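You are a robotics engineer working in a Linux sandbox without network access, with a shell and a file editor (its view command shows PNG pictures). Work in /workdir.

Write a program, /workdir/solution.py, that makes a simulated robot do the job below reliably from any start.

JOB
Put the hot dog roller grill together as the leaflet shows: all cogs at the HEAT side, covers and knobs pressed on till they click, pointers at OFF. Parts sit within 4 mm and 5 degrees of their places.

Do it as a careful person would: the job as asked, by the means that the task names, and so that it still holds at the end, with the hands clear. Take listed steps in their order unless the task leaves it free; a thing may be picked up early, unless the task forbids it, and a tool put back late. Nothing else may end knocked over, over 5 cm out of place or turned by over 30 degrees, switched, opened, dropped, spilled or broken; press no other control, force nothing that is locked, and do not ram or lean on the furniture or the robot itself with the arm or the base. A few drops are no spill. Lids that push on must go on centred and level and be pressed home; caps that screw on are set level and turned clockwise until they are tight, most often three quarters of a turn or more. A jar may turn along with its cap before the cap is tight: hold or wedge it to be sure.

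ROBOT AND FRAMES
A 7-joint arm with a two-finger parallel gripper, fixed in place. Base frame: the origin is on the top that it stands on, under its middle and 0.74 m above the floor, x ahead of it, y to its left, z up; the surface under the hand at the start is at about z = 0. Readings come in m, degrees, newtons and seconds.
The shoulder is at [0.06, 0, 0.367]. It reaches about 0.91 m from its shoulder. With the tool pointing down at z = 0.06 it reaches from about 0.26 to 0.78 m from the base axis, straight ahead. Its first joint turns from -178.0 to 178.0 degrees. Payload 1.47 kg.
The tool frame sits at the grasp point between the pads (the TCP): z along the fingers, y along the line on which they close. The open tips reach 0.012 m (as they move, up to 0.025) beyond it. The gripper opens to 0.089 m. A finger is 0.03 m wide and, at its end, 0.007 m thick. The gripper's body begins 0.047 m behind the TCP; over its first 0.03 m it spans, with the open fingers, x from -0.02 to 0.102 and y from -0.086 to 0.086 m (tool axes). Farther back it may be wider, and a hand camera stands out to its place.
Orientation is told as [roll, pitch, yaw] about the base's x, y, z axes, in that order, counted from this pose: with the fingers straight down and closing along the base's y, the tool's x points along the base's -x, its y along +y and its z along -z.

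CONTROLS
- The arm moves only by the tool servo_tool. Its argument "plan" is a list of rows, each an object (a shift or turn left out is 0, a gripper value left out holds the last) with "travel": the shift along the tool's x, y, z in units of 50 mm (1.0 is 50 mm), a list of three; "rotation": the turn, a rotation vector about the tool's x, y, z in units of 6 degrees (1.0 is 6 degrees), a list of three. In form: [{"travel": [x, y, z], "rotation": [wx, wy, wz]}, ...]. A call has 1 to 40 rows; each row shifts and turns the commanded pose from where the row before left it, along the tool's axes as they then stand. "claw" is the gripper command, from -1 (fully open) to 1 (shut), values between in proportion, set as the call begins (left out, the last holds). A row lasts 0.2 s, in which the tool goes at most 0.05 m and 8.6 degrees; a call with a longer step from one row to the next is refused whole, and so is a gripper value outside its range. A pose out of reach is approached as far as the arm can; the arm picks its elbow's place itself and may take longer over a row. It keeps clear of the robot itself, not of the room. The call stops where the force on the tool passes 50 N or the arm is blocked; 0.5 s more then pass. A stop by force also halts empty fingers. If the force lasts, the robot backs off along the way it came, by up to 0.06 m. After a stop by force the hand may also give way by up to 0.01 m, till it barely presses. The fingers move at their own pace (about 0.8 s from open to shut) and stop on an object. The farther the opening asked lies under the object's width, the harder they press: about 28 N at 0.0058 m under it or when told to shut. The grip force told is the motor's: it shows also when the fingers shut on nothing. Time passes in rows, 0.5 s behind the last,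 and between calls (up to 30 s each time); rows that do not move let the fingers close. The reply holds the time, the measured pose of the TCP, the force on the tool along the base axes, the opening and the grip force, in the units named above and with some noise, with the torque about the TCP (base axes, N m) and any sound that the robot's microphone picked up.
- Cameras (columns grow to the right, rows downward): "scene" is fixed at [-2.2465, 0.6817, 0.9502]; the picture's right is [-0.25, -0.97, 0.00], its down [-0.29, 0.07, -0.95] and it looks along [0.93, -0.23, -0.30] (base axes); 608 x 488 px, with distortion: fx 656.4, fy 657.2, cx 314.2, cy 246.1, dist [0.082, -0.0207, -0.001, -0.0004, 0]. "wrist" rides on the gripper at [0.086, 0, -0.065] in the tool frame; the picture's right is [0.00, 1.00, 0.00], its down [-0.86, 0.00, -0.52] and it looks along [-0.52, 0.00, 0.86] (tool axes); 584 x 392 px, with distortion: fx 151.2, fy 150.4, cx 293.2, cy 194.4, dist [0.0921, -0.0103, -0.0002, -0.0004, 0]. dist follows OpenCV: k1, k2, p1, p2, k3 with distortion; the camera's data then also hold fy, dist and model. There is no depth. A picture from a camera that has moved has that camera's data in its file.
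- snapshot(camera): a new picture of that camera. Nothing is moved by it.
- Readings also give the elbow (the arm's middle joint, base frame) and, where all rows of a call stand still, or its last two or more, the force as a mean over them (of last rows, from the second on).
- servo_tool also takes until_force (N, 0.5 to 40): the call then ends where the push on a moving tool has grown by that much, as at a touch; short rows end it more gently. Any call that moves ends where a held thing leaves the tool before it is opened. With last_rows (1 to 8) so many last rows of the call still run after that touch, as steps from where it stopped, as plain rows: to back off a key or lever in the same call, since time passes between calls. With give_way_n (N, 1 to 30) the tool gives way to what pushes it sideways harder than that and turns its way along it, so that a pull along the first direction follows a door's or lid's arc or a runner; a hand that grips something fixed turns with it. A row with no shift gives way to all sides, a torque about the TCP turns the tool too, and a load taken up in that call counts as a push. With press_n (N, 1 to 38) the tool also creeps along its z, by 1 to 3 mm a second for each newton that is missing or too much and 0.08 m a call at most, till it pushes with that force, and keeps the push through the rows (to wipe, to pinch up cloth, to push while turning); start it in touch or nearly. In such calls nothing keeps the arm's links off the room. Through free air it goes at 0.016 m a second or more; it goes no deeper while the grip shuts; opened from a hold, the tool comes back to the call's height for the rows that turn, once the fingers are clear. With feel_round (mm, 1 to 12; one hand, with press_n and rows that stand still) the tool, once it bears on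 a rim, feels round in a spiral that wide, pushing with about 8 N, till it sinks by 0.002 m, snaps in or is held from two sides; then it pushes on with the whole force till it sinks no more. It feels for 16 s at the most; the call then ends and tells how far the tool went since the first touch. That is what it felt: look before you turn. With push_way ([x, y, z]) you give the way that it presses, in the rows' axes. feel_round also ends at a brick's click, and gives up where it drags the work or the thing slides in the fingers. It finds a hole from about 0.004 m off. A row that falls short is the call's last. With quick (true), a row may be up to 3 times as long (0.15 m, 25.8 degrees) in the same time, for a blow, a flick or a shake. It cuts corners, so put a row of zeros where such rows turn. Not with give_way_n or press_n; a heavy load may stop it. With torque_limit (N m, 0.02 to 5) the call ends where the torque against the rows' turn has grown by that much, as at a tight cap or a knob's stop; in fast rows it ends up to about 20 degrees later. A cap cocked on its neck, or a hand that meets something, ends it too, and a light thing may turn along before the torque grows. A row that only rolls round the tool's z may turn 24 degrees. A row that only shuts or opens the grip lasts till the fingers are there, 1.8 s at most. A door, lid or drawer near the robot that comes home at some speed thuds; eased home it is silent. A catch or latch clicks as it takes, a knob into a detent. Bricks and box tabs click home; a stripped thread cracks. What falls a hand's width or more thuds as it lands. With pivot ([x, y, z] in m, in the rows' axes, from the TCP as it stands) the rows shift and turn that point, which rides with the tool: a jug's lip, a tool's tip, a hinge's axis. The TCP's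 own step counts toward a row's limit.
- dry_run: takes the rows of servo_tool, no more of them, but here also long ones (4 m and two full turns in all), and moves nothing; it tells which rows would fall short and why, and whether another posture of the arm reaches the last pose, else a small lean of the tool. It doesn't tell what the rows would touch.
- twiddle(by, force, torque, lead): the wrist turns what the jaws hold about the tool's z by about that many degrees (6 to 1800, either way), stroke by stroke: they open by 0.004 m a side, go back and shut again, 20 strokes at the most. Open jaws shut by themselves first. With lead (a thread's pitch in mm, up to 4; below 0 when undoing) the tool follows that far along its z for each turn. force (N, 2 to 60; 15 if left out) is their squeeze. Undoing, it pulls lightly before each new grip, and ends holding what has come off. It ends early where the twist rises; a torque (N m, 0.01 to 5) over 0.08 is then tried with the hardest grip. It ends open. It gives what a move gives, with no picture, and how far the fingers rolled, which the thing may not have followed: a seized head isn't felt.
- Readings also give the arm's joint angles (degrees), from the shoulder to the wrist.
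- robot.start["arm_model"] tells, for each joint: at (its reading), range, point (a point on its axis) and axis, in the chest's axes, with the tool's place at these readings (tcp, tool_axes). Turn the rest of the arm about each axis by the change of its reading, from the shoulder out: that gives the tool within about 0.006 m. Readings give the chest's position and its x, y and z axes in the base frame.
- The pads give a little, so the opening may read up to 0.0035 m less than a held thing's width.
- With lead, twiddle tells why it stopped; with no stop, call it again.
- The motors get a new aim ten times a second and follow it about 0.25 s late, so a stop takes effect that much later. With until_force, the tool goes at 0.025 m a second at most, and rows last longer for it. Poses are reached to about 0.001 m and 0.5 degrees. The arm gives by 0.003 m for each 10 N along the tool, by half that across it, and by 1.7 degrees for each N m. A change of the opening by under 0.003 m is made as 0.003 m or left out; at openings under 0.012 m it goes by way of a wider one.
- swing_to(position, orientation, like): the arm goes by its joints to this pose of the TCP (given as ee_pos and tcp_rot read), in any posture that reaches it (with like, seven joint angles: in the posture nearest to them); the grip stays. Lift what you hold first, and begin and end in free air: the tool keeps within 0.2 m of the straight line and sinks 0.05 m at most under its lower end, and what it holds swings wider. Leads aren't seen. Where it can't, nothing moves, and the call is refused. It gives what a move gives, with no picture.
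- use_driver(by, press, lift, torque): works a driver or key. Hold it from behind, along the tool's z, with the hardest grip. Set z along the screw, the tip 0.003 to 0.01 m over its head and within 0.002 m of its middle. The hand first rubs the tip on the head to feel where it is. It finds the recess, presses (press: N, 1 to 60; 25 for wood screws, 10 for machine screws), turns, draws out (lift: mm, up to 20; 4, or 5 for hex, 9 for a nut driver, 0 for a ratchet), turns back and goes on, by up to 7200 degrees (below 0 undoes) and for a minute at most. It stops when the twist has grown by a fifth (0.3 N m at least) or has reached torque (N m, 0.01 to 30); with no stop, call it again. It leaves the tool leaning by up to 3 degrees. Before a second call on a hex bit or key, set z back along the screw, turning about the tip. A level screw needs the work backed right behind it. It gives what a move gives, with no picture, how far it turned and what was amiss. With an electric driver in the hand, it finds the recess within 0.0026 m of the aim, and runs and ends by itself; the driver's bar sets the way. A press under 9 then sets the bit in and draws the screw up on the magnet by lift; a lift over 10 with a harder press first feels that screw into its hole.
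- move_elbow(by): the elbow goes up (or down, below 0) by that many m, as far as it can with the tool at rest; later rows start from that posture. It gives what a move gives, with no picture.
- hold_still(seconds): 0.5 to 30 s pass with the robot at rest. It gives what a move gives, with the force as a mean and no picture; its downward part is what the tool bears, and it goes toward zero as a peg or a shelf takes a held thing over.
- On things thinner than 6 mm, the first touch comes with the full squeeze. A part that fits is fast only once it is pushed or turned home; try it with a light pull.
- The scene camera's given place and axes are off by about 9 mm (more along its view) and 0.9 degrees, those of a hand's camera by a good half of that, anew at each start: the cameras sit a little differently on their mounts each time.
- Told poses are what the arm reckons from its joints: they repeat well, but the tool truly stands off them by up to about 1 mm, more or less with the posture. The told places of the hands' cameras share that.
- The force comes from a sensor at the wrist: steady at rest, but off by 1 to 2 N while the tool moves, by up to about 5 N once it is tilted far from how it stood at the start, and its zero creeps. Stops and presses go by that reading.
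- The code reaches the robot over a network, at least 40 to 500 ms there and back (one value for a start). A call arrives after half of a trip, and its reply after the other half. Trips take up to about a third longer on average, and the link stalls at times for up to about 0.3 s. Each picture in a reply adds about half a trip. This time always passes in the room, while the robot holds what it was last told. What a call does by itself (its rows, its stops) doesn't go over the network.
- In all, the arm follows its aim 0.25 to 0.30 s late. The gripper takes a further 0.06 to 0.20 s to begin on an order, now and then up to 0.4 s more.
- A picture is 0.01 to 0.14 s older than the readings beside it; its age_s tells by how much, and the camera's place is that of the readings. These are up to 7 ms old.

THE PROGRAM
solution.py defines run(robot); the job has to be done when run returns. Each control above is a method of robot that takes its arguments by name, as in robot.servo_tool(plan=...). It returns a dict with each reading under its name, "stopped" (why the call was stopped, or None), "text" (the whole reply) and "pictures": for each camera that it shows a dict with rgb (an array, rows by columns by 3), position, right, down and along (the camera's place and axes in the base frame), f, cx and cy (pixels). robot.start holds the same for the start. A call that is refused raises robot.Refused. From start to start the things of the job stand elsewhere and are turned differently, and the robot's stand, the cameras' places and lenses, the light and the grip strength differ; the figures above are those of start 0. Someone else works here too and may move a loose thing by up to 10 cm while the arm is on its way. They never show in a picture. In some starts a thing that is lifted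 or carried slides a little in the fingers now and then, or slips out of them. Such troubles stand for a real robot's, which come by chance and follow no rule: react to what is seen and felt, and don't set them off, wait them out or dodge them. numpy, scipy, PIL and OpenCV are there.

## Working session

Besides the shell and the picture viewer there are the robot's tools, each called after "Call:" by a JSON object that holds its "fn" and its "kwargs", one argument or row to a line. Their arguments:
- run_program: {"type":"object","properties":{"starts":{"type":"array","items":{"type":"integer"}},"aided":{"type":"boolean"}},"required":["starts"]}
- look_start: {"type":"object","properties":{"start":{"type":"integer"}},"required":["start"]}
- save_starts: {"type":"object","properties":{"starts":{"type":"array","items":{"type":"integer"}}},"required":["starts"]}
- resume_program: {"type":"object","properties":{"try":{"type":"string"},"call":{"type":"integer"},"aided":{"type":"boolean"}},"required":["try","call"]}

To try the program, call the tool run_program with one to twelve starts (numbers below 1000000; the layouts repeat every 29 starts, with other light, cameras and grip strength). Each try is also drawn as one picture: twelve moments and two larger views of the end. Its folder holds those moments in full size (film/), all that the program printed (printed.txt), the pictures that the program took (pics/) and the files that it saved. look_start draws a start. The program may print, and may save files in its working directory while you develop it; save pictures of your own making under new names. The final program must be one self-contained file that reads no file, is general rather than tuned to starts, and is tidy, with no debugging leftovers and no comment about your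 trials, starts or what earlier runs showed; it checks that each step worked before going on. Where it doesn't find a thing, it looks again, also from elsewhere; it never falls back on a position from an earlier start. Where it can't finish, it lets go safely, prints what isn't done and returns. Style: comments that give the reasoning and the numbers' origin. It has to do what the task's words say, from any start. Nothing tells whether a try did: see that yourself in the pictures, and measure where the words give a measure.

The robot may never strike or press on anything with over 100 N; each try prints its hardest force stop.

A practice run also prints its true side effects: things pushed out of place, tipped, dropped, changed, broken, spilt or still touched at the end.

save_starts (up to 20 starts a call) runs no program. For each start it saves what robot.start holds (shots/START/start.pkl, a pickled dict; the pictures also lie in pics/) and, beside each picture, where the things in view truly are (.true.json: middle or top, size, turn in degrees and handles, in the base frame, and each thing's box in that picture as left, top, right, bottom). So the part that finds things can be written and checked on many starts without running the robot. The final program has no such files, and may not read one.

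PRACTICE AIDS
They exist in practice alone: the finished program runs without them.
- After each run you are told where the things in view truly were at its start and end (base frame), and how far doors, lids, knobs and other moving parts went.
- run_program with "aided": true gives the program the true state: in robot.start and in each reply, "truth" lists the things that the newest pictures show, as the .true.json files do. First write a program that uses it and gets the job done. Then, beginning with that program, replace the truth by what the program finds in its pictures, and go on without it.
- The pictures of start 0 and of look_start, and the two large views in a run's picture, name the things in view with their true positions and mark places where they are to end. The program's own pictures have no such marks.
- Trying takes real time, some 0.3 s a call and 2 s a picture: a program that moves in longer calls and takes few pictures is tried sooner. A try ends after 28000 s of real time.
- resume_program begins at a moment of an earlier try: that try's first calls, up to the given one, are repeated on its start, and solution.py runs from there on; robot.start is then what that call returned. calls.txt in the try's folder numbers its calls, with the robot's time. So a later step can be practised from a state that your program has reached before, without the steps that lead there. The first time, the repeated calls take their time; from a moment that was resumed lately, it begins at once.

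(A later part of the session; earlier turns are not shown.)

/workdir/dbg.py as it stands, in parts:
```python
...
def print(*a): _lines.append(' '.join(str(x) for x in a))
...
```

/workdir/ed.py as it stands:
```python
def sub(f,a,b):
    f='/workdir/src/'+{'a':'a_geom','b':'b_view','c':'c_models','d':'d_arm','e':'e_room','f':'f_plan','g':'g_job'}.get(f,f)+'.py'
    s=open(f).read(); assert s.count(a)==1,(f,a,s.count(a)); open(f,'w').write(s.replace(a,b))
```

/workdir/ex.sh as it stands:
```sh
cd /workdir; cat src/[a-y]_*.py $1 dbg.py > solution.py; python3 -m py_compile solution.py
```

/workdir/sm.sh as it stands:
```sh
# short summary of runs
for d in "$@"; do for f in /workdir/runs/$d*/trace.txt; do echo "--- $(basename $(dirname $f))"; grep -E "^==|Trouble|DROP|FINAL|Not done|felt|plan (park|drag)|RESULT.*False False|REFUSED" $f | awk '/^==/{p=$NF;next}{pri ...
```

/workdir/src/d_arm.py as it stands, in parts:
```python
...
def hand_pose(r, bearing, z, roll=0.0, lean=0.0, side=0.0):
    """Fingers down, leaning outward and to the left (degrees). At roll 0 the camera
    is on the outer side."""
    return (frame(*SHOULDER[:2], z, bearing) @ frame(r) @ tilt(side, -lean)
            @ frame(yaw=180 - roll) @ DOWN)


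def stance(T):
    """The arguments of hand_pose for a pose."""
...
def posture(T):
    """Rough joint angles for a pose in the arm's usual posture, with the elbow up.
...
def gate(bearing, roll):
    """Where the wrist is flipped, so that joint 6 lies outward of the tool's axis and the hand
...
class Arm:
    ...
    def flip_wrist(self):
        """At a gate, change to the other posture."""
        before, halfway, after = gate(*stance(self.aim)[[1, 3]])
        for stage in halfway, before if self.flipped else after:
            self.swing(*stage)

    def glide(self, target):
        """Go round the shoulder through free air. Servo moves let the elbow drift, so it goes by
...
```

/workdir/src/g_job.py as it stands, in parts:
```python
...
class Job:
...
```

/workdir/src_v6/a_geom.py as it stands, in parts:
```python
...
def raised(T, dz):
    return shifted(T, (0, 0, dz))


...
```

Call:
{"fn": "run_program", "kwargs": {
  "starts": [125,151],
  "aided": true
}}

```text
start 125: the program ran to its end; ended at 672 s after 396 calls; force stops 0; side effects: none; picture: runs/044_start125/film.png
truly, at the start (base frame, m): roller grill middle [0.266, -0.125, 0.055], turned -90.0 degrees; drip pan middle [0.118, -0.439, 0.009], turned 95.0 degrees; roller middle [0.292, 0.258, 0.024], turned -11.0 degrees; roller middle [0.282, 0.211, 0.024], turned 169.0 degrees; roller middle [0.274, 0.166, 0.024], turned -11.0 degrees; roller middle [0.265, 0.119, 0.024], turned -11.0 degrees; roller middle [0.255, 0.072, 0.024], turned 169.0 degrees; bearing cover middle [0.336, -0.392, 0.008], turned -160.0 degrees; bearing cover middle [0.451, -0.505, 0.008], turned -167.0 degrees; control knob middle [0.355, -0.636, 0.01], turned -30.0 degrees; grill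 leaflet middle [0.537, -0.132, 0.133], turned -92.0 degrees; drying cradle middle [0.274, 0.165, 0.012], turned -101.0 degrees
truly, at the end (base frame, m): roller grill middle [0.266, -0.125, 0.055], turned -90.0 degrees; drip pan middle [0.295, -0.126, 0.059], turned 90.0 degrees; roller middle [0.368, -0.125, 0.086], turned -90.0 degrees; roller middle [0.26, -0.125, 0.086], turned -90.0 degrees; roller middle [0.296, -0.125, 0.086], turned -90.0 degrees; roller middle [0.332, -0.124, 0.086], turned -90.0 degrees; roller middle [0.223, -0.126, 0.086], turned -90.0 degrees; bearing cover middle [0.295, -0.004, 0.108], turned -90.0 degrees; control knob middle [0.158, -0.21, 0.06], turned -91.0 degrees; bearing cover middle [0.296, -0.244, 0.108], turned -90.0 degrees; control knob middle [0.157, -0.04, 0.06], turned -89.0 degrees; grill leaflet middle [0.537, -0.132, 0.133], turned -92.0 degrees; drying cradle middle [0.275, 0.168, 0.012], turned -102.0 degrees

start 151: the program ran to its end; ended at 1426 s after 751 calls; force stops 0; side effects: none; picture: runs/044_start151/film.png
truly, at the start (base frame, m): roller grill middle [0.286, 0.023, 0.055], turned -84.0 degrees; drip pan middle [0.139, -0.254, 0.009], turned -102.0 degrees; roller middle [0.294, 0.409, 0.024], turned 2.0 degrees; roller middle [0.296, 0.361, 0.024], turned -178.0 degrees; roller middle [0.298, 0.315, 0.024], turned 2.0 degrees; roller middle [0.3, 0.268, 0.024], turned 2.0 degrees; roller middle [0.302, 0.22, 0.024], turned -178.0 degrees; bearing cover middle [0.322, -0.25, 0.008], turned -26.0 degrees; bearing cover middle [0.453, -0.322, 0.008], turned 23.0 degrees; drying cradle middle [0.298, 0.314, 0.012], turned -88.0 degrees; grill leaflet middle [0.58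, 0.074, 0.133], turned -86.0 degrees
truly, at the end (base frame, m): roller grill middle [0.286, 0.023, 0.055], turned -84.0 degrees; drip pan middle [0.316, 0.027, 0.059], turned 97.0 degrees; roller middle [0.388, 0.034, 0.086], turned -84.0 degrees; roller middle [0.28, 0.021, 0.086], turned -84.0 degrees; roller middle [0.316, 0.026, 0.086], turned -84.0 degrees; roller middle [0.352, 0.03, 0.086], turned -84.0 degrees; roller middle [0.244, 0.017, 0.086], turned -83.0 degrees; bearing cover middle [0.329, -0.093, 0.108], turned 96.0 degrees; control knob middle [0.169, 0.095, 0.06], turned -83.0 degrees; bearing cover middle [0.302, 0.146, 0.108], turned 96.0 degrees; control knob middle [0.188, -0.074, 0.06], turned -84.0 degrees; grill leaflet middle [0.58, 0.074, 0.133], turned -86.0 degrees; drying cradle middle [0.298, 0.317, 0.012], turned -88.0 degrees
```

```bash
cd /workdir; sh sm.sh 044; sed -n '/control knob 10/,$p' runs/044_start125/trace.txt | sed 's/ M\[[^]]*\]//; s/push_=\[[^]]*\]//' | cut -c1-170 | tail -42
```

```text
--- 044_start125
[10] FINAL ok 1/0 0/0 1/0 0/0 0/0 1/0 1/0 1/0 1/1 0/-1
--- 044_start151
[6]   #223 swing_to REFUSED it found no way there; nothing moved
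[6] roller: it found no way there; nothing moved.
[6]   #276 swing_to REFUSED it found no way there; nothing moved
[6] roller: it found no way there; nothing moved.
[6]   #277 swing_to REFUSED it found no way there; nothing moved
[6] roller: the arm fell short.
[6]   #337 swing_to REFUSED it found no way there; nothing moved
[6] roller: it found no way there; nothing moved.
[6]   #338 swing_to REFUSED it found no way there; nothing moved
[6] roller: it is not where it was seen.
[6]   #386 swing_to REFUSED it found no way there; nothing moved
      2 [6] roller: it is not where it was seen.
[6]   #516 swing_to REFUSED it found no way there; nothing moved
[6] roller: it found no way there; nothing moved.
[6]   #517 swing_to REFUSED it found no way there; nothing moved
[10] FINAL BAD 1/1 1/0 1/0 0/0 1/0 1/1 1/0 1/0 ? ?
  #366 servo plan=1 claw=0.01 t629 [221.4 -612.4 127.8] [0.0 0.1 42.9] F[-0.1 0.2 -0.2] g43.6 q[-76 45 0 85 -1 50 62]  
  #367 servo plan=5 t631 [221.8 -611.3 62.6] [0.2 0.1 43.5] F[0.0 0.1 0.3] g43.6 q[-75 52 0 84 -0 44 62]  
  #368 snap
  refind [0.  0.1 0. ] 1.3 1.0 0.98 TRUE[0.6 -0.9 0.0] yaw-2.6 tilt0
  #369 servo plan=3 t632 [221.5 -611.8 57.8] [0.1 0.1 43.0] F[0.0 0.1 0.2] g43.6 q[-75 53 -0 84 0 43 62]  
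  #370 servo plan=8 until=5 t634 [221.9 -611.8 28.2] [0.1 0.1 43.0] F[0.0 -0.1 0.0] g43.6 q[-75 57 -0 82 0 41 62]  
  #371 servo plan=1 claw=1.0 t636 [221.9 -611.7 28.2] [0.1 0.1 43.0] F[-0.2 0.1 -0.1] g31.4 q[-75 57 -0 82 0 41 62]  
  #372 servo plan=6 t637 [221.9 -612.1 47.9] [0.1 0.1 43.0] F[0.0 0.2 -0.2] g31.4 q[-76 54 1 83 -1 43 63]  
  #373 snap
  grip [ 0. -0.  0.] [ 0. -0.  0.] 1.0 TRUE[0.6 0.7 -0.3] yaw-1.0 tilt0
  route [(0.63, -75, 83), (0.35, -71, 83), (0.35, -71, 148), (0.25, -70, 148), (0.23, -65, 148)]
  #374 servo plan=4 t640 [221.9 -611.6 84.1] [0.1 0.1 43.0] F[-0.1 0.2 0.0] g31.4 q[-76 50 1 84 -1 46 62]  
  #375 swing  t641 [212.7 -539.9 83.8] [0.0 0.0 63.1] F[0.2 0.0 -0.5] g31.4 q[-76 38 2 106 -2 36 44]  
  #376 swing  t642 [200.9 -468.5 83.1] [0.2 -0.2 83.0] F[-0.2 0.0 0.0] g31.4 q[-74 29 0 124 -1 28 24]  
  #377 swing  t644 [186.4 -397.8 83.3] [0.0 0.0 103.1] F[0.1 0.1 -0.1] g31.4 q[-71 20 -1 140 1 20 4]  
  #378 swing  t645 [170.5 -327.7 83.8] [0.0 0.1 123.3] F[0.2 0.8 -0.5] g31.4 q[-74 12 2 154 -2 14 -13]  
  #379 servo plan=6 t647 [170.2 -327.1 148.3] [0.0 0.1 123.2] F[0.2 0.0 -0.1] g31.4 q[-74 -2 2 154 0 28 -15]  
  #380 swing  t648 [158.1 -281.1 148.0] [0.1 0.1 136.6] F[-0.1 0.1 -0.1] g31.4 q[-72 -11 1 164 0 27 -28]  
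  #381 swing  t649 [144.8 -235.0 147.8] [0.1 0.1 150.0] F[0.0 0.2 -0.2] g31.4 q[-69 -21 -1 173 -1 28 -39]  
  #382 servo plan=3 t650 [157.2 -210.1 148.0] [0.0 0.0 155.3] F[0.1 0.0 -0.4] g31.4 q[-65 -26 0 176 0 30 -40]  
  #383 servo plan=6 until=8 t652 [157.8 -210.1 131.6] [0.0 0.0 155.3] F[-0.1 0.0 -0.1] g31.4 q[-65 -21 0 177 0 24 -40]  
  #384 snap
  grip [0. 0. 0.] [0. 0. 0.] 1.0 TRUE[0.1 -0.2 -0.6] yaw-0.3 tilt0
  local grill [-0.1 -0.   0.1] -0.0 0.99 132
  #385 servo plan=3 t653 [158.1 -210.3 128.5] [0.0 0.0 155.3] F[-0.1 0.1 -0.1] g31.4 q[-65 -20 0 177 0 23 -40]  
  #386 servo plan=30 until=6 give_=2 t659 [157.7 -209.6 78.2] [0.1 0.0 155.3] F[-0.7 0.0 -3.9] g31.4 q[-65 -0 -0 176 -1 4 -40] stopped in row 27: TOUCH {'heard': 'snap'}
  touch at [-0.6 -0.1 -0.5] 0.1
  #387 servo plan=1 claw=0.1 t661 [157.8 -209.6 78.2] [0.1 0.0 155.3] F[0.0 -0.3 -0.1] g39.9 q[-65 -0 -0 176 -0 4 -40]  
  #388 servo plan=7 t663 [158.0 -209.9 123.9] [0.1 0.0 155.3] F[0.0 0.1 -0.5] g39.9 q[-64 -18 -1 177 -1 21 -40]  
  #389 servo plan=4 t665 [157.6 -209.9 176.1] [0.1 0.0 155.3] F[0.2 -0.2 -0.3] g39.9 q[-64 -34 -1 175 -1 39 -40]  
  #390 servo plan=3 t666 [157.6 -209.9 176.0] [0.1 0.0 155.3] F[0.3 0.0 -0.3] g39.9 q[-64 -34 -1 175 -1 39 -40]  
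  #391 snap
  local grill [-0.3  0.1  0.1] 0.01 0.92 178
    fitted 0.99 [0.3]
  RESULT control knob True [-0.1  0.2  0. ] -0.4 TRUE[0.1 0.2 -0.4] yaw-1.3 tilt0
  #392 swing  t668 [186.5 -272.2 239.5] [0.1 0.1 114.8] F[0.0 -0.3 -0.2] g39.9 q[-64 -27 -1 158 -1 49 1]  
  #393 servo plan=3 t669 [186.5 -272.1 239.4] [0.1 0.1 114.8] F[0.0 0.0 0.0] g39.9 q[-64 -27 -1 158 -1 49 1]  
  #394 swing  t670 [316.3 -155.6 239.7] [0.3 0.0 148.8] F[0.2 0.3 0.0] g39.9 q[-31 -27 -0 158 -1 49 1]  
  #395 servo plan=3 t672 [316.1 -155.9 239.8] [0.1 0.1 148.7] F[0.2 0.1 0.0] g39.9 q[-31 -27 -1 158 -0 49 0]  
  #396 snap
FINAL ok 1/0 0/0 1/0 0/0 0/0 1/0 1/0 1/0 1/1 0/-1
cpu 69.452373907
```

```bash
cd /workdir && sed -n '/control knob 9/,/control knob 10/p' runs/044_start125/trace.txt | sed 's/ M\[[^]]*\]//; s/push_=\[[^]]*\]//' | cut -c1-170 | tail -42;  grep -B4 -A5 REFUSED runs/044_start151/trace.txt | sed 's/ M\[[^]]*\]//; s/push_=\[[^]]*\]//' | cut -c1-230
```

```text
  refind [-0.1  0.1  0. ] -0.5 1.0 0.99 TRUE[0.2 0.2 0.0] yaw0.4 tilt0
  #324 servo plan=3 t549 [359.5 -629.7 65.2] [-0.1 -17.0 -120.0] F[-0.1 -0.1 -0.2] g43.9 q[-55 60 -9 72 -11 40 -111]  
  #325 servo plan=8 until=5 t551 [359.6 -629.5 34.3] [-0.1 -17.0 -120.0] F[-0.2 0.0 -0.2] g43.9 q[-55 64 -9 70 -11 38 -110]  
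  #326 servo plan=1 claw=1.0 t552 [359.6 -629.5 34.4] [-0.1 -17.0 -119.9] F[-0.1 -0.2 -0.2] g30.0 q[-55 64 -9 70 -11 38 -110]  
  #327 servo plan=7 t554 [359.2 -629.5 54.6] [-0.1 -17.0 -120.0] F[-0.2 -0.3 -0.6] g30.0 q[-55 62 -9 72 -11 39 -111]  
  #328 snap
  grip [0. 0. 0.] [-0.  0. -0.] 1.0 TRUE[-0.3 -0.3 0.3] yaw0.0 tilt0
  route [(0.7, -65, 89), (0.6, -53, 89), (0.6, -53, 210), (0.35, -21, 210), (0.34, -21, 210)]
  #329 servo plan=4 t557 [359.0 -629.6 89.0] [-0.1 -17.0 -120.0] F[0.0 -0.1 -0.4] g30.0 q[-55 57 -9 74 -11 41 -112]  
  #330 swing  t558 [398.7 -553.8 89.8] [1.0 -12.3 -128.2] F[-0.2 -0.3 -0.1] g30.0 q[-49 50 -8 86 -8 40 -100]  
  #331 swing  t560 [425.3 -476.8 89.6] [1.9 -7.1 -136.6] F[0.0 -0.3 -0.1] g30.0 q[-45 43 -6 98 -4 37 -90]  
  #332 servo plan=9 t562 [425.1 -476.8 210.6] [2.0 -7.1 -136.6] F[0.0 0.1 -0.6] g30.0 q[-45 30 -7 96 -5 51 -91]  
  #333 swing  t563 [442.7 -377.4 209.5] [3.6 -0.6 -147.4] F[0.0 -0.1 0.0] g30.0 q[-42 19 -2 114 -1 44 -76]  
  #334 swing  t564 [440.2 -284.4 210.0] [4.5 5.8 -157.9] F[-0.2 0.0 -0.3] g30.0 q[-38 7 0 132 5 35 -63]  
  #335 swing  t566 [421.3 -199.3 210.0] [6.1 12.1 -168.2] F[-0.4 -0.1 0.3] g30.0 q[-24 -7 -5 150 7 23 -47]  
  #336 swing  t567 [386.5 -125.4 210.0] [7.7 18.8 -178.5] F[-0.3 -0.2 -0.1] g30.0 q[-21 -22 -0 168 -1 13 -20]  
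  #337 swing  t568 [377.1 -122.5 210.1] [7.7 18.9 -178.5] F[-0.3 0.0 -0.3] g30.0 q[-21 -24 -1 170 -1 14 -21]  
  #338 servo plan=3 t570 [377.3 -122.5 210.1] [7.7 18.8 -178.5] F[-0.4 -0.1 0.0] g30.0 q[-21 -24 -1 170 -1 14 -21]  
  #339 swing  t572 [442.6 -110.6 169.5] [3.7 26.8 176.2] F[-0.2 0.3 0.0] g30.0 q[11 1 -40 161 -48 -11 25]  
  #340 swing  t575 [377.0 -122.4 210.2] [7.4 18.6 -178.3] F[-0.2 0.0 -0.1] g30.0 q[66 31 -108 148 -115 -40 88]  
  route [(0.34, -21, 210), (0.11, -21, 175)]
  #341 servo plan=5 t576 [306.6 -94.9 198.5] [4.8 6.6 -179.3] F[-0.3 -0.1 -0.2] g30.0 q[68 40 -110 152 -125 -50 96]  
  #342 servo plan=5 t578 [235.5 -67.8 186.4] [2.5 -5.0 -179.7] F[0.2 0.1 -0.4] g30.0 q[71 46 -110 157 -133 -55 100]  
  #343 servo plan=5 t580 [164.0 -40.1 175.0] [-0.1 -16.9 -179.7] F[0.4 -0.2 0.1] g30.0 q[72 49 -106 163 -138 -58 103]  
  #344 servo plan=10 until=8 t582 [164.4 -40.3 138.4] [-0.1 -16.9 -179.7] F[0.2 0.1 0.0] g30.0 q[65 46 -95 164 -131 -51 100]  
  #345 snap
  grip [0. 0. 0.] [ 0. -0. -0.] 1.0 TRUE[-0.1 0.7 0.0] yaw0.7 tilt0
  local grill [-0.6 -0.4 -0.2] 0.01 0.8 113
  #346 servo plan=3 t584 [164.3 -39.5 134.8] [-0.1 -16.9 -179.7] F[0.1 -0.1 -0.1] g30.0 q[64 46 -94 164 -130 -50 100]  
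  #347 servo plan=30 until=6 give_=2 t590 [164.9 -39.6 85.7] [-0.1 -16.9 -179.7] F[0.0 -0.2 1.7] g30.0 q[51 44 -77 165 -118 -41 92] stopped in row 28: TOUCH 
  touch at [-0.   0.9  1.1] 0.1
  #348 servo plan=10 press=14  give_=3 t592 [165.1 -39.6 85.4] [-0.2 -17.1 -179.6] F[-0.4 0.1 12.3] g30.0 q[51 44 -77 164 -118 -41 92]  
  #349 servo plan=10 press=20  give_=3 t595 [164.8 -39.3 84.4] [-0.3 -17.2 -179.7] F[-0.5 0.2 20.1] g30.0 q[50 44 -76 164 -118 -41 92]  {'heard': 'snap'}
  #350 servo plan=1 claw=0.1 t597 [164.8 -39.3 84.4] [-0.3 -17.2 -179.7] F[0.1 0.0 0.3] g39.6 q[50 44 -76 164 -118 -41 92]  
  #351 servo plan=7 t599 [164.0 -39.3 124.6] [-0.3 -17.0 -179.7] F[0.1 -0.2 -0.4] g39.6 q[62 46 -90 164 -128 -48 98]  
  #352 servo plan=4 t601 [164.0 -39.7 174.9] [-0.3 -17.0 -179.7] F[0.3 0.2 0.0] g39.6 q[72 50 -106 163 -138 -58 102]  
  #353 servo plan=3 t602 [164.0 -39.7 174.9] [-0.3 -17.0 -179.7] F[0.2 -0.1 -0.2] g39.6 q[72 50 -106 163 -138 -58 102]  
  #354 snap
  local grill [-1.1 -0.2 -0.2] 0.01 0.81 190
    fitted 0.83 [0.7]
  RESULT control knob True [0.2 0.  0. ] 0.4 TRUE[-0.1 0.2 -0.4] yaw0.7 tilt0
== control knob 10
  #219 swing  t417 [381.3 116.1 210.1] [19.9 0.8 -112.5] F[-0.1 -0.1 -1.1] g22.8 q[7 -22 19 164 -18 24 -26]  
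  #220 swing  t419 [394.4 61.0 210.4] [20.0 1.1 -83.2] F[0.0 -0.3 -0.9] g22.8 q[10 -24 -0 170 -1 14 -86]  
  #221 servo plan=3 t420 [394.4 61.1 210.3] [20.0 1.1 -83.2] F[0.0 -0.3 -0.9] g22.8 q[10 -24 0 170 -1 14 -86]  
  #222 swing  t423 [445.3 104.8 169.1] [26.0 8.2 -86.6] F[0.4 -0.3 -0.5] g22.8 q[43 1 -42 160 -52 -11 -36]  
  #223 swing_to REFUSED it found no way there; nothing moved
Trouble with the roller: it found no way there; nothing moved.
== roller 6
  route [(0.4, 15, 169), (0.45, -30, 169), (0.52, -30, 169), (0.52, -30, 169)]
  #224 swing  t426 [480.7 -54.7 169.1] [23.1 4.1 -110.4] F[-0.3 -0.4 -0.5] g22.8 q[9 2 -20 157 -20 -2 -60]  
  #225 swing  t427 [448.7 -226.8 169.3] [20.0 -0.2 -134.1] F[0.0 0.2 -1.2] g22.8 q[-10 6 -22 148 -20 7 -57]  
--
  #272 swing  t519 [403.7 -65.2 209.2] [20.0 1.3 -104.3] F[0.1 -0.5 -0.9] g22.4 q[-11 -22 0 168 0 13 -86]  
  #273 swing  t521 [394.6 61.1 210.4] [19.8 1.3 -83.3] F[0.5 -0.6 -0.8] g22.4 q[11 -24 -0 170 -0 15 -86]  
  #274 servo plan=3 t522 [394.5 61.1 209.9] [19.7 1.3 -83.4] F[0.5 -0.5 -1.0] g22.4 q[11 -24 -0 170 -0 14 -86]  
  #275 swing  t524 [444.1 104.9 169.5] [25.8 8.0 -86.8] F[0.2 -0.6 -0.7] g22.4 q[43 1 -41 160 -51 -11 -37]  
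  #276 swing_to REFUSED it found no way there; nothing moved
Trouble with the roller: it found no way there; nothing moved.
== roller 6
  route [(0.4, 15, 169), (0.45, 29, 169), (0.65, 44, 169), (0.65, 44, 169)]
  #277 swing_to REFUSED it found no way there; nothing moved
  #278 servo plan=5 t529 [452.0 161.5 169.1] [12.9 4.1 -81.0] F[0.3 -0.5 -0.8] g22.4 q[74 40 -72 124 -115 -47 43]  
  #279 servo plan=5 t530 [452.3 221.8 168.9] [0.1 0.0 -74.3] F[0.7 -0.3 -0.8] g22.4 q[71 56 -68 100 -123 -66 60]  
  #280 servo plan=7 t532 [479.7 273.2 169.1] [0.2 0.2 -108.0] F[0.6 -0.3 -1.0] g22.4 q[68 67 -71 83 -116 -75 101]  
  #281 servo plan=7 t535 [503.3 329.6 169.2] [0.1 0.2 -141.9] F[0.5 -0.4 -1.0] g22.4 q[61 76 -74 57 -110 -84 148]  
  #282 servo plan=7 t536 [510.6 354.1 168.8] [-0.2 0.1 -157.1] F[0.6 -0.2 -0.9] g22.4 q[52 86 -90 34 -92 -94 175]  {'out of reach, approached as far as the arm can': 'row 3 (row 3: joint 6, 7 at its end (1 is at the shoulder); sho
--
  #333 swing  t636 [434.0 126.9 209.5] [20.1 1.2 -74.9] F[0.8 -0.4 -0.9] g22.8 q[20 -12 -1 160 -1 12 -85]  
  #334 swing  t638 [393.8 62.3 210.3] [20.0 1.5 -83.3] F[0.7 -0.2 -1.0] g22.8 q[11 -24 -0 170 -0 14 -86]  
  #335 servo plan=3 t639 [394.4 61.4 209.9] [20.0 1.5 -83.3] F[0.7 -0.2 -0.9] g22.8 q[11 -24 -1 170 -0 14 -86]  
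  #336 swing  t641 [443.2 105.7 168.6] [25.7 8.1 -86.6] F[0.1 -0.1 -1.7] g22.8 q[44 1 -42 160 -53 -11 -35]  
  #337 swing_to REFUSED it found no way there; nothing moved
Trouble with the roller: it found no way there; nothing moved.
== roller 6
  route [(0.4, 15, 169), (0.45, 48, 169), (0.32, 80, 169), (0.32, 80, 169)]
  #338 swing_to REFUSED it found no way there; nothing moved
  #339 servo plan=5 t645 [432.1 183.4 168.8] [13.8 5.5 -76.9] F[0.9 -0.4 -0.8] g22.8 q[124 -4 -100 153 -5 12 -74]  
  #340 swing  t647 [406.3 259.9 169.2] [1.9 2.8 -67.1] F[0.8 -0.2 -0.9] g22.8 q[147 -20 -112 137 -28 36 -56]  
  #341 swing  t648 [363.2 333.0 169.2] [-9.8 0.0 -56.1] F[0.9 0.2 -1.0] g22.8 q[167 -35 -116 121 -34 58 -52]  
  #342 swing  t650 [229.1 343.6 169.0] [-9.9 -0.2 -73.1] F[1.1 -0.1 -0.8] g22.8 q[159 -32 -98 138 -33 50 -21]  
  #343 swing  t651 [114.9 310.6 169.0] [-10.1 0.2 -90.0] F[1.0 -0.1 -1.0] g22.8 q[144 -30 -75 156 -32 40 7]  
--
  survey True [(0.27, -83.0, 80.0), (0.57, -35.0, -10.0), (0.27, 1.0, -10.0), (0.47, 49.0, 80.0), (0.47, 73.0, -10.0), (0.27, 85.0, -100.0)]
  #383 swing  t730 [270.8 235.6 234.5] [0.0 -0.3 163.3] F[0.7 -0.1 0.4] g28.0 q[47 -22 1 155 1 47 64]  
  #384 swing  t732 [358.4 23.2 249.9] [-0.1 -0.2 114.4] F[0.1 -0.5 0.3] g28.0 q[4 -28 0 157 0 51 70]  
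  #385 swing  t734 [278.7 -178.5 265.2] [-0.1 -0.1 65.7] F[0.8 -0.2 0.3] g28.0 q[-39 -34 -0 158 0 56 75]  
  #386 swing_to REFUSED it found no way there; nothing moved
  #387 servo plan=9 t737 [92.1 -263.6 280.2] [0.1 -0.1 17.1] F[0.7 -0.3 0.2] g28.0 q[-95 -40 12 159 9 62 72]  
  #388 servo plan=3 t738 [92.3 -263.5 280.2] [0.1 -0.1 17.1] F[0.7 -0.2 0.2] g28.0 q[-95 -40 12 159 9 62 72]  
  #389 snap
  #390 swing  t740 [203.3 -337.1 280.2] [0.0 0.0 63.1] F[0.8 -0.2 0.2] g28.0 q[-66 -17 -1 142 -0 54 50]  
  #391 swing  t742 [354.5 -362.1 279.8] [0.1 0.1 109.2] F[0.6 0.0 0.0] g28.0 q[-54 2 3 122 -0 55 20]  
--
  #512 servo plan=6 t972 [405.8 199.1 209.6] [20.0 1.5 -63.6] F[0.8 -0.7 -0.4] g22.4 q[27 -11 4 159 3 12 -89]  
  #513 swing  t974 [394.0 61.1 210.4] [19.8 1.2 -83.3] F[0.5 -0.4 -0.6] g22.4 q[12 -24 -2 170 -2 14 -84]  
  #514 servo plan=3 t975 [394.1 61.3 210.1] [19.8 1.2 -83.1] F[0.6 -0.4 -0.7] g22.4 q[12 -24 -2 170 -2 14 -84]  
  #515 swing  t977 [444.5 105.8 168.9] [25.8 7.9 -86.7] F[0.6 -0.6 -0.6] g22.4 q[44 1 -41 161 -48 -11 -40]  
  #516 swing_to REFUSED it found no way there; nothing moved
Trouble with the roller: it found no way there; nothing moved.
== roller 6
  route [(0.4, 15, 169), (0.45, -31, 169), (0.51, -31, 169), (0.51, -31, 169)]
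  #517 swing_to REFUSED it found no way there; nothing moved
  #518 servo plan=8 t982 [480.2 -57.3 168.6] [12.9 4.2 -111.0] F[0.7 -0.3 -0.4] g22.4 q[44 40 -72 124 -115 -46 43]  
  #519 servo plan=8 t984 [446.3 -231.1 169.1] [0.1 0.2 -134.7] F[0.9 -0.2 -0.6] g22.4 q[11 58 -70 100 -121 -68 58]  
  #520 servo plan=8 t987 [464.3 -241.8 168.9] [-0.1 -0.1 -169.6] F[0.7 -0.3 -0.5] g22.4 q[10 65 -74 94 -115 -74 93]  
  #521 servo plan=8 t989 [482.2 -252.6 169.1] [0.0 0.0 155.4] F[0.8 -0.2 -0.5] g22.4 q[8 71 -78 87 -110 -80 129]  
  #522 servo plan=8 t991 [500.6 -263.5 169.0] [0.1 -0.1 120.2] F[0.8 -0.2 -0.5] g22.4 q[4 76 -80 78 -106 -84 168]  
```

```bash
cd /workdir && cat > /tmp/p.py <<'EOF'
from ed import sub
sub('d','''Gives (pose, joint angles) before, halfway and after:
    with a part in the hand one swing won't go so far. By the arm's model, this is where the
    tool strays least on the way."""
    pose = hand_pose(0.34, bearing, 0.21, roll, 20)
    before, after = posture(pose), np.array([bearing + 89, 28, -109, 148, -118, -38, roll + 113])
    halfway = hand_pose(0.398, bearing + 5, 0.169, roll + 10, 27, 2)
    return [(pose, before), (halfway, (before + after) / 2), (pose, after)]
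''','''Gives (pose, joint angles) at each quarter of the way,
    since swings with a part in the hand have to be short. The poses are those of the arm's model,
    at the place where they differ least."""
    stages = [(0.34, 0, 0.21, 0, 20, 0), (0.384, 3, 0.194, 7, 25, 1), (0.398, 5, 0.169, 10, 27, 2),
              (0.38, 4, 0.165, 6, 25, 3), (0.34, 0, 0.21, 0, 20, 0)]
    poses = [hand_pose(*stage) for stage in np.add(stages, [0, bearing, 0, roll, 0, 0])]
    flipped = [bearing + 89, 28, -109, 148, -118, -38, roll + 113]
    return list(zip(poses, np.linspace(posture(poses[0]), flipped, len(poses))))
''')
sub('d','''        before, halfway, after = gate(*stance(self.aim)[[1, 3]])
        for stage in halfway, before if self.flipped else after:
''','''        stages = gate(*stance(self.aim)[[1, 3]])
        for stage in stages[-2::-1] if self.flipped else stages[1:]:
''')
sub('f','raised(pose, -0.01) for pose','raised(pose, -0.005) for pose')
EOF
python3 /tmp/p.py; cat > e14.py <<'EOF'

def run(robot):
    job=Job(robot); arm=job.arm; arm.width=0.023
    for b,roll in ((10,-86),(-20,0),(-45,35),(40,-140),(0,-40)):
        print('TRY',b,roll)
        try:
            arm.glide(gate(b,roll)[0][0]); arm.flip_wrist(); arm.flip_wrist()
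        except Exception as e: print('EXC',e)
EOF
sh ex.sh e14.py
```

```text
(no output)
```

Call:
{"fn": "resume_program", "kwargs": {
  "try": "044_start151",
  "call": 221,
  "aided": true
}}

```text
start 151: the program ran to its end; ended at 503 s after 51 calls; force stops 0; side effects: hr roller4 is still touched; picture: runs/045_start151/film.png
truly, at the start (base frame, m): roller grill middle [0.286, 0.023, 0.055], turned -84.0 degrees; drip pan middle [0.139, -0.254, 0.009], turned -102.0 degrees; roller middle [0.294, 0.409, 0.024], turned 2.0 degrees; roller middle [0.296, 0.361, 0.024], turned -178.0 degrees; roller middle [0.298, 0.315, 0.024], turned 2.0 degrees; roller middle [0.3, 0.268, 0.024], turned 2.0 degrees; roller middle [0.302, 0.22, 0.024], turned -178.0 degrees; bearing cover middle [0.322, -0.25, 0.008], turned -26.0 degrees; bearing cover middle [0.453, -0.322, 0.008], turned 23.0 degrees; drying cradle middle [0.298, 0.314, 0.012], turned -88.0 degrees; grill leaflet middle [0.58, 0.074, 0.133], turned -86.0 degrees
truly, at the end (base frame, m): roller grill middle [0.286, 0.023, 0.055], turned -84.0 degrees; drip pan middle [0.316, 0.027, 0.059], turned 97.0 degrees; roller middle [0.388, 0.034, 0.086], turned -84.0 degrees; roller middle [0.28, 0.021, 0.086], turned -84.0 degrees; roller middle [0.316, 0.027, 0.086], turned -84.0 degrees; roller middle [0.351, 0.031, 0.086], turned -83.0 degrees; roller middle [0.395, -0.009, 0.19], turned -140.0 degrees; bearing cover middle [0.322, -0.25, 0.008], turned -26.0 degrees; bearing cover middle [0.453, -0.322, 0.008], turned 23.0 degrees; control knob middle [0.357, -0.466, 0.01], turned 8.0 degrees; grill leaflet middle [0.58, 0.074, 0.133], turned -86.0 degrees;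 drying cradle middle [0.298, 0.317, 0.012], turned -88.0 degrees
```

```bash
cd /workdir; ls runs | tail -5; grep -E "REFUSED|EXC|TRY" runs/045_start151/trace.txt | head -50; tail -30 runs/045_start151/trace.txt
```

```text
042_start186
043_start172
044_start125
044_start151
045_start151
TRY 10 -86
TRY -20 0
TRY -45 35
TRY 40 -140
TRY 0 -40
  #25 swing  t460 [346.8 -249.0 164.9] [-18.9 16.5 95.4] F[0.2 0.1 -1.2] M[-0.01 0.01 -0.03] g22.4 q[20 14 -80 152 -92 -23 122]  
  #26 swing  t462 [365.1 -255.8 169.1] [-21.1 17.3 91.7] F[-0.1 -0.3 -1.2] M[0.02 -0.02 -0.02] g22.4 q[1 2 -56 158 -62 -12 95]  
  #27 swing  t463 [345.1 -256.4 194.0] [-18.2 17.5 93.1] F[0.0 -0.4 -1.1] M[0.02 0.01 -0.02] g22.4 q[-23 -11 -26 165 -28 0 62]  
  #28 swing  t465 [299.9 -240.2 210.1] [-11.8 16.2 98.3] F[0.0 -0.2 -0.9] M[0.02 0.01 -0.03] g22.4 q[-45 -24 -0 170 0 14 35]  
TRY 40 -140
  #29 swing  t467 [371.1 -137.2 209.7] [-5.7 8.4 164.6] F[-0.2 -0.6 -1.0] M[0.06 0.00 -0.02] g22.4 q[-19 -18 -8 159 9 32 -19]  
  #30 swing  t468 [399.9 -14.4 210.0] [0.9 0.7 -130.0] F[0.0 -0.2 -0.8] M[0.03 -0.01 -0.02] g22.4 q[-2 -15 -1 154 -0 40 -52]  
  #31 swing  t470 [382.1 109.7 209.5] [6.6 -7.5 -65.5] F[-0.2 -0.4 -0.7] M[0.07 0.00 -0.02] g22.4 q[15 -18 7 159 -9 32 -86]  
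  #32 swing  t472 [320.3 218.4 210.4] [13.1 -15.0 -1.9] F[0.2 -0.2 -0.9] M[0.00 0.05 -0.02] g22.4 q[41 -24 -1 170 -1 15 -139]  
  #33 swing  t474 [341.0 262.6 193.8] [19.5 -16.1 -6.7] F[0.2 -0.5 -0.8] M[0.04 0.07 0.00] g22.4 q[62 -11 -27 165 -30 0 -112]  
  #34 swing  t476 [341.7 281.6 168.6] [22.7 -15.2 -8.3] F[0.3 -1.0 -1.2] M[0.10 0.05 0.02] g22.4 q[72 1 -40 161 -50 -12 -92]  
  #35 swing  t477 [333.1 264.0 165.1] [20.5 -14.8 -4.6] F[0.2 -0.5 -0.9] M[0.05 0.05 0.00] g22.4 q[104 12 -79 153 -91 -22 -54]  
  #36 swing  t479 [320.9 218.8 210.3] [13.3 -15.2 -1.6] F[0.0 -0.5 -0.9] M[0.05 0.04 -0.01] g22.4 q[128 30 -108 148 -116 -39 -29]  
  #37 swing  t480 [333.3 263.9 164.9] [20.8 -14.8 -4.7] F[0.2 -0.3 -0.6] M[0.02 0.08 0.01] g22.4 q[104 12 -80 153 -90 -22 -56]  
  #38 swing  t482 [341.0 281.1 169.0] [22.7 -15.2 -8.2] F[0.0 -0.4 -0.8] M[0.03 0.04 -0.01] g22.4 q[83 3 -54 158 -66 -12 -77]  
  #39 swing  t484 [340.8 261.7 193.7] [19.4 -15.9 -7.1] F[0.1 -0.5 -0.9] M[0.05 0.06 0.00] g22.4 q[62 -11 -27 165 -30 1 -111]  
  #40 swing  t485 [320.3 218.6 209.7] [13.3 -15.3 -2.0] F[0.2 -0.5 -0.9] M[0.06 0.07 0.00] g22.4 q[41 -24 -1 170 -1 14 -139]  
TRY 0 -40
  #41 swing  t487 [364.3 152.5 209.9] [13.1 -4.9 -47.3] F[0.1 -0.2 -0.9] M[0.04 0.04 -0.02] g22.4 q[26 -22 1 165 -2 23 -105]  
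  #42 swing  t489 [390.7 78.7 209.9] [12.8 5.0 -93.0] F[0.3 -0.5 -0.9] M[0.08 0.06 -0.01] g22.4 q[15 -22 -2 165 1 23 -75]  
  #43 swing  t490 [400.3 0.1 210.3] [13.1 15.3 -138.1] F[0.1 -0.3 -0.9] M[0.05 0.03 -0.01] g22.4 q[0 -24 0 170 1 14 -41]  
  #44 swing  t492 [443.5 20.2 193.9] [13.3 21.1 -141.5] F[0.1 -0.6 -0.9] M[0.08 0.03 0.01] g22.4 q[22 -11 -27 164 -30 1 -12]  
  #45 swing  t493 [456.2 34.7 169.2] [12.3 24.2 -142.4] F[-0.5 -0.3 -0.9] M[0.05 0.01 -0.01] g22.4 q[33 1 -43 159 -57 -11 14]  
  #46 swing  t495 [438.9 26.8 165.0] [12.1 22.4 -139.7] F[0.1 -0.6 -0.9] M[0.09 0.04 0.01] g22.4 q[65 12 -80 153 -90 -22 45]  
  #47 swing  t497 [399.4 0.2 210.4] [13.1 15.3 -138.4] F[-0.3 -0.7 -0.8] M[0.08 0.00 0.00] g22.4 q[87 31 -108 148 -115 -40 70]  
  #48 swing  t498 [438.6 26.1 165.3] [12.0 22.1 -139.5] F[0.0 -0.6 -1.0] M[0.08 0.02 0.00] g22.4 q[64 13 -79 152 -92 -22 47]  
  #49 swing  t500 [457.4 34.3 169.8] [12.5 24.3 -142.5] F[0.9 -1.1 -0.1] M[0.12 0.13 0.04] g22.4 q[43 2 -53 158 -62 -12 20]  
  #50 swing  t502 [443.6 19.9 194.2] [13.4 21.1 -141.4] F[0.1 -0.8 -0.9] M[0.10 0.04 0.02] g22.4 q[22 -11 -28 164 -30 1 -12]  
  #51 swing  t503 [400.5 0.7 210.1] [13.2 15.3 -138.4] F[0.3 -0.4 -0.9] M[0.07 0.05 0.00] g22.4 q[0 -24 -0 170 -0 14 -40]  
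cpu 1.30237962
```

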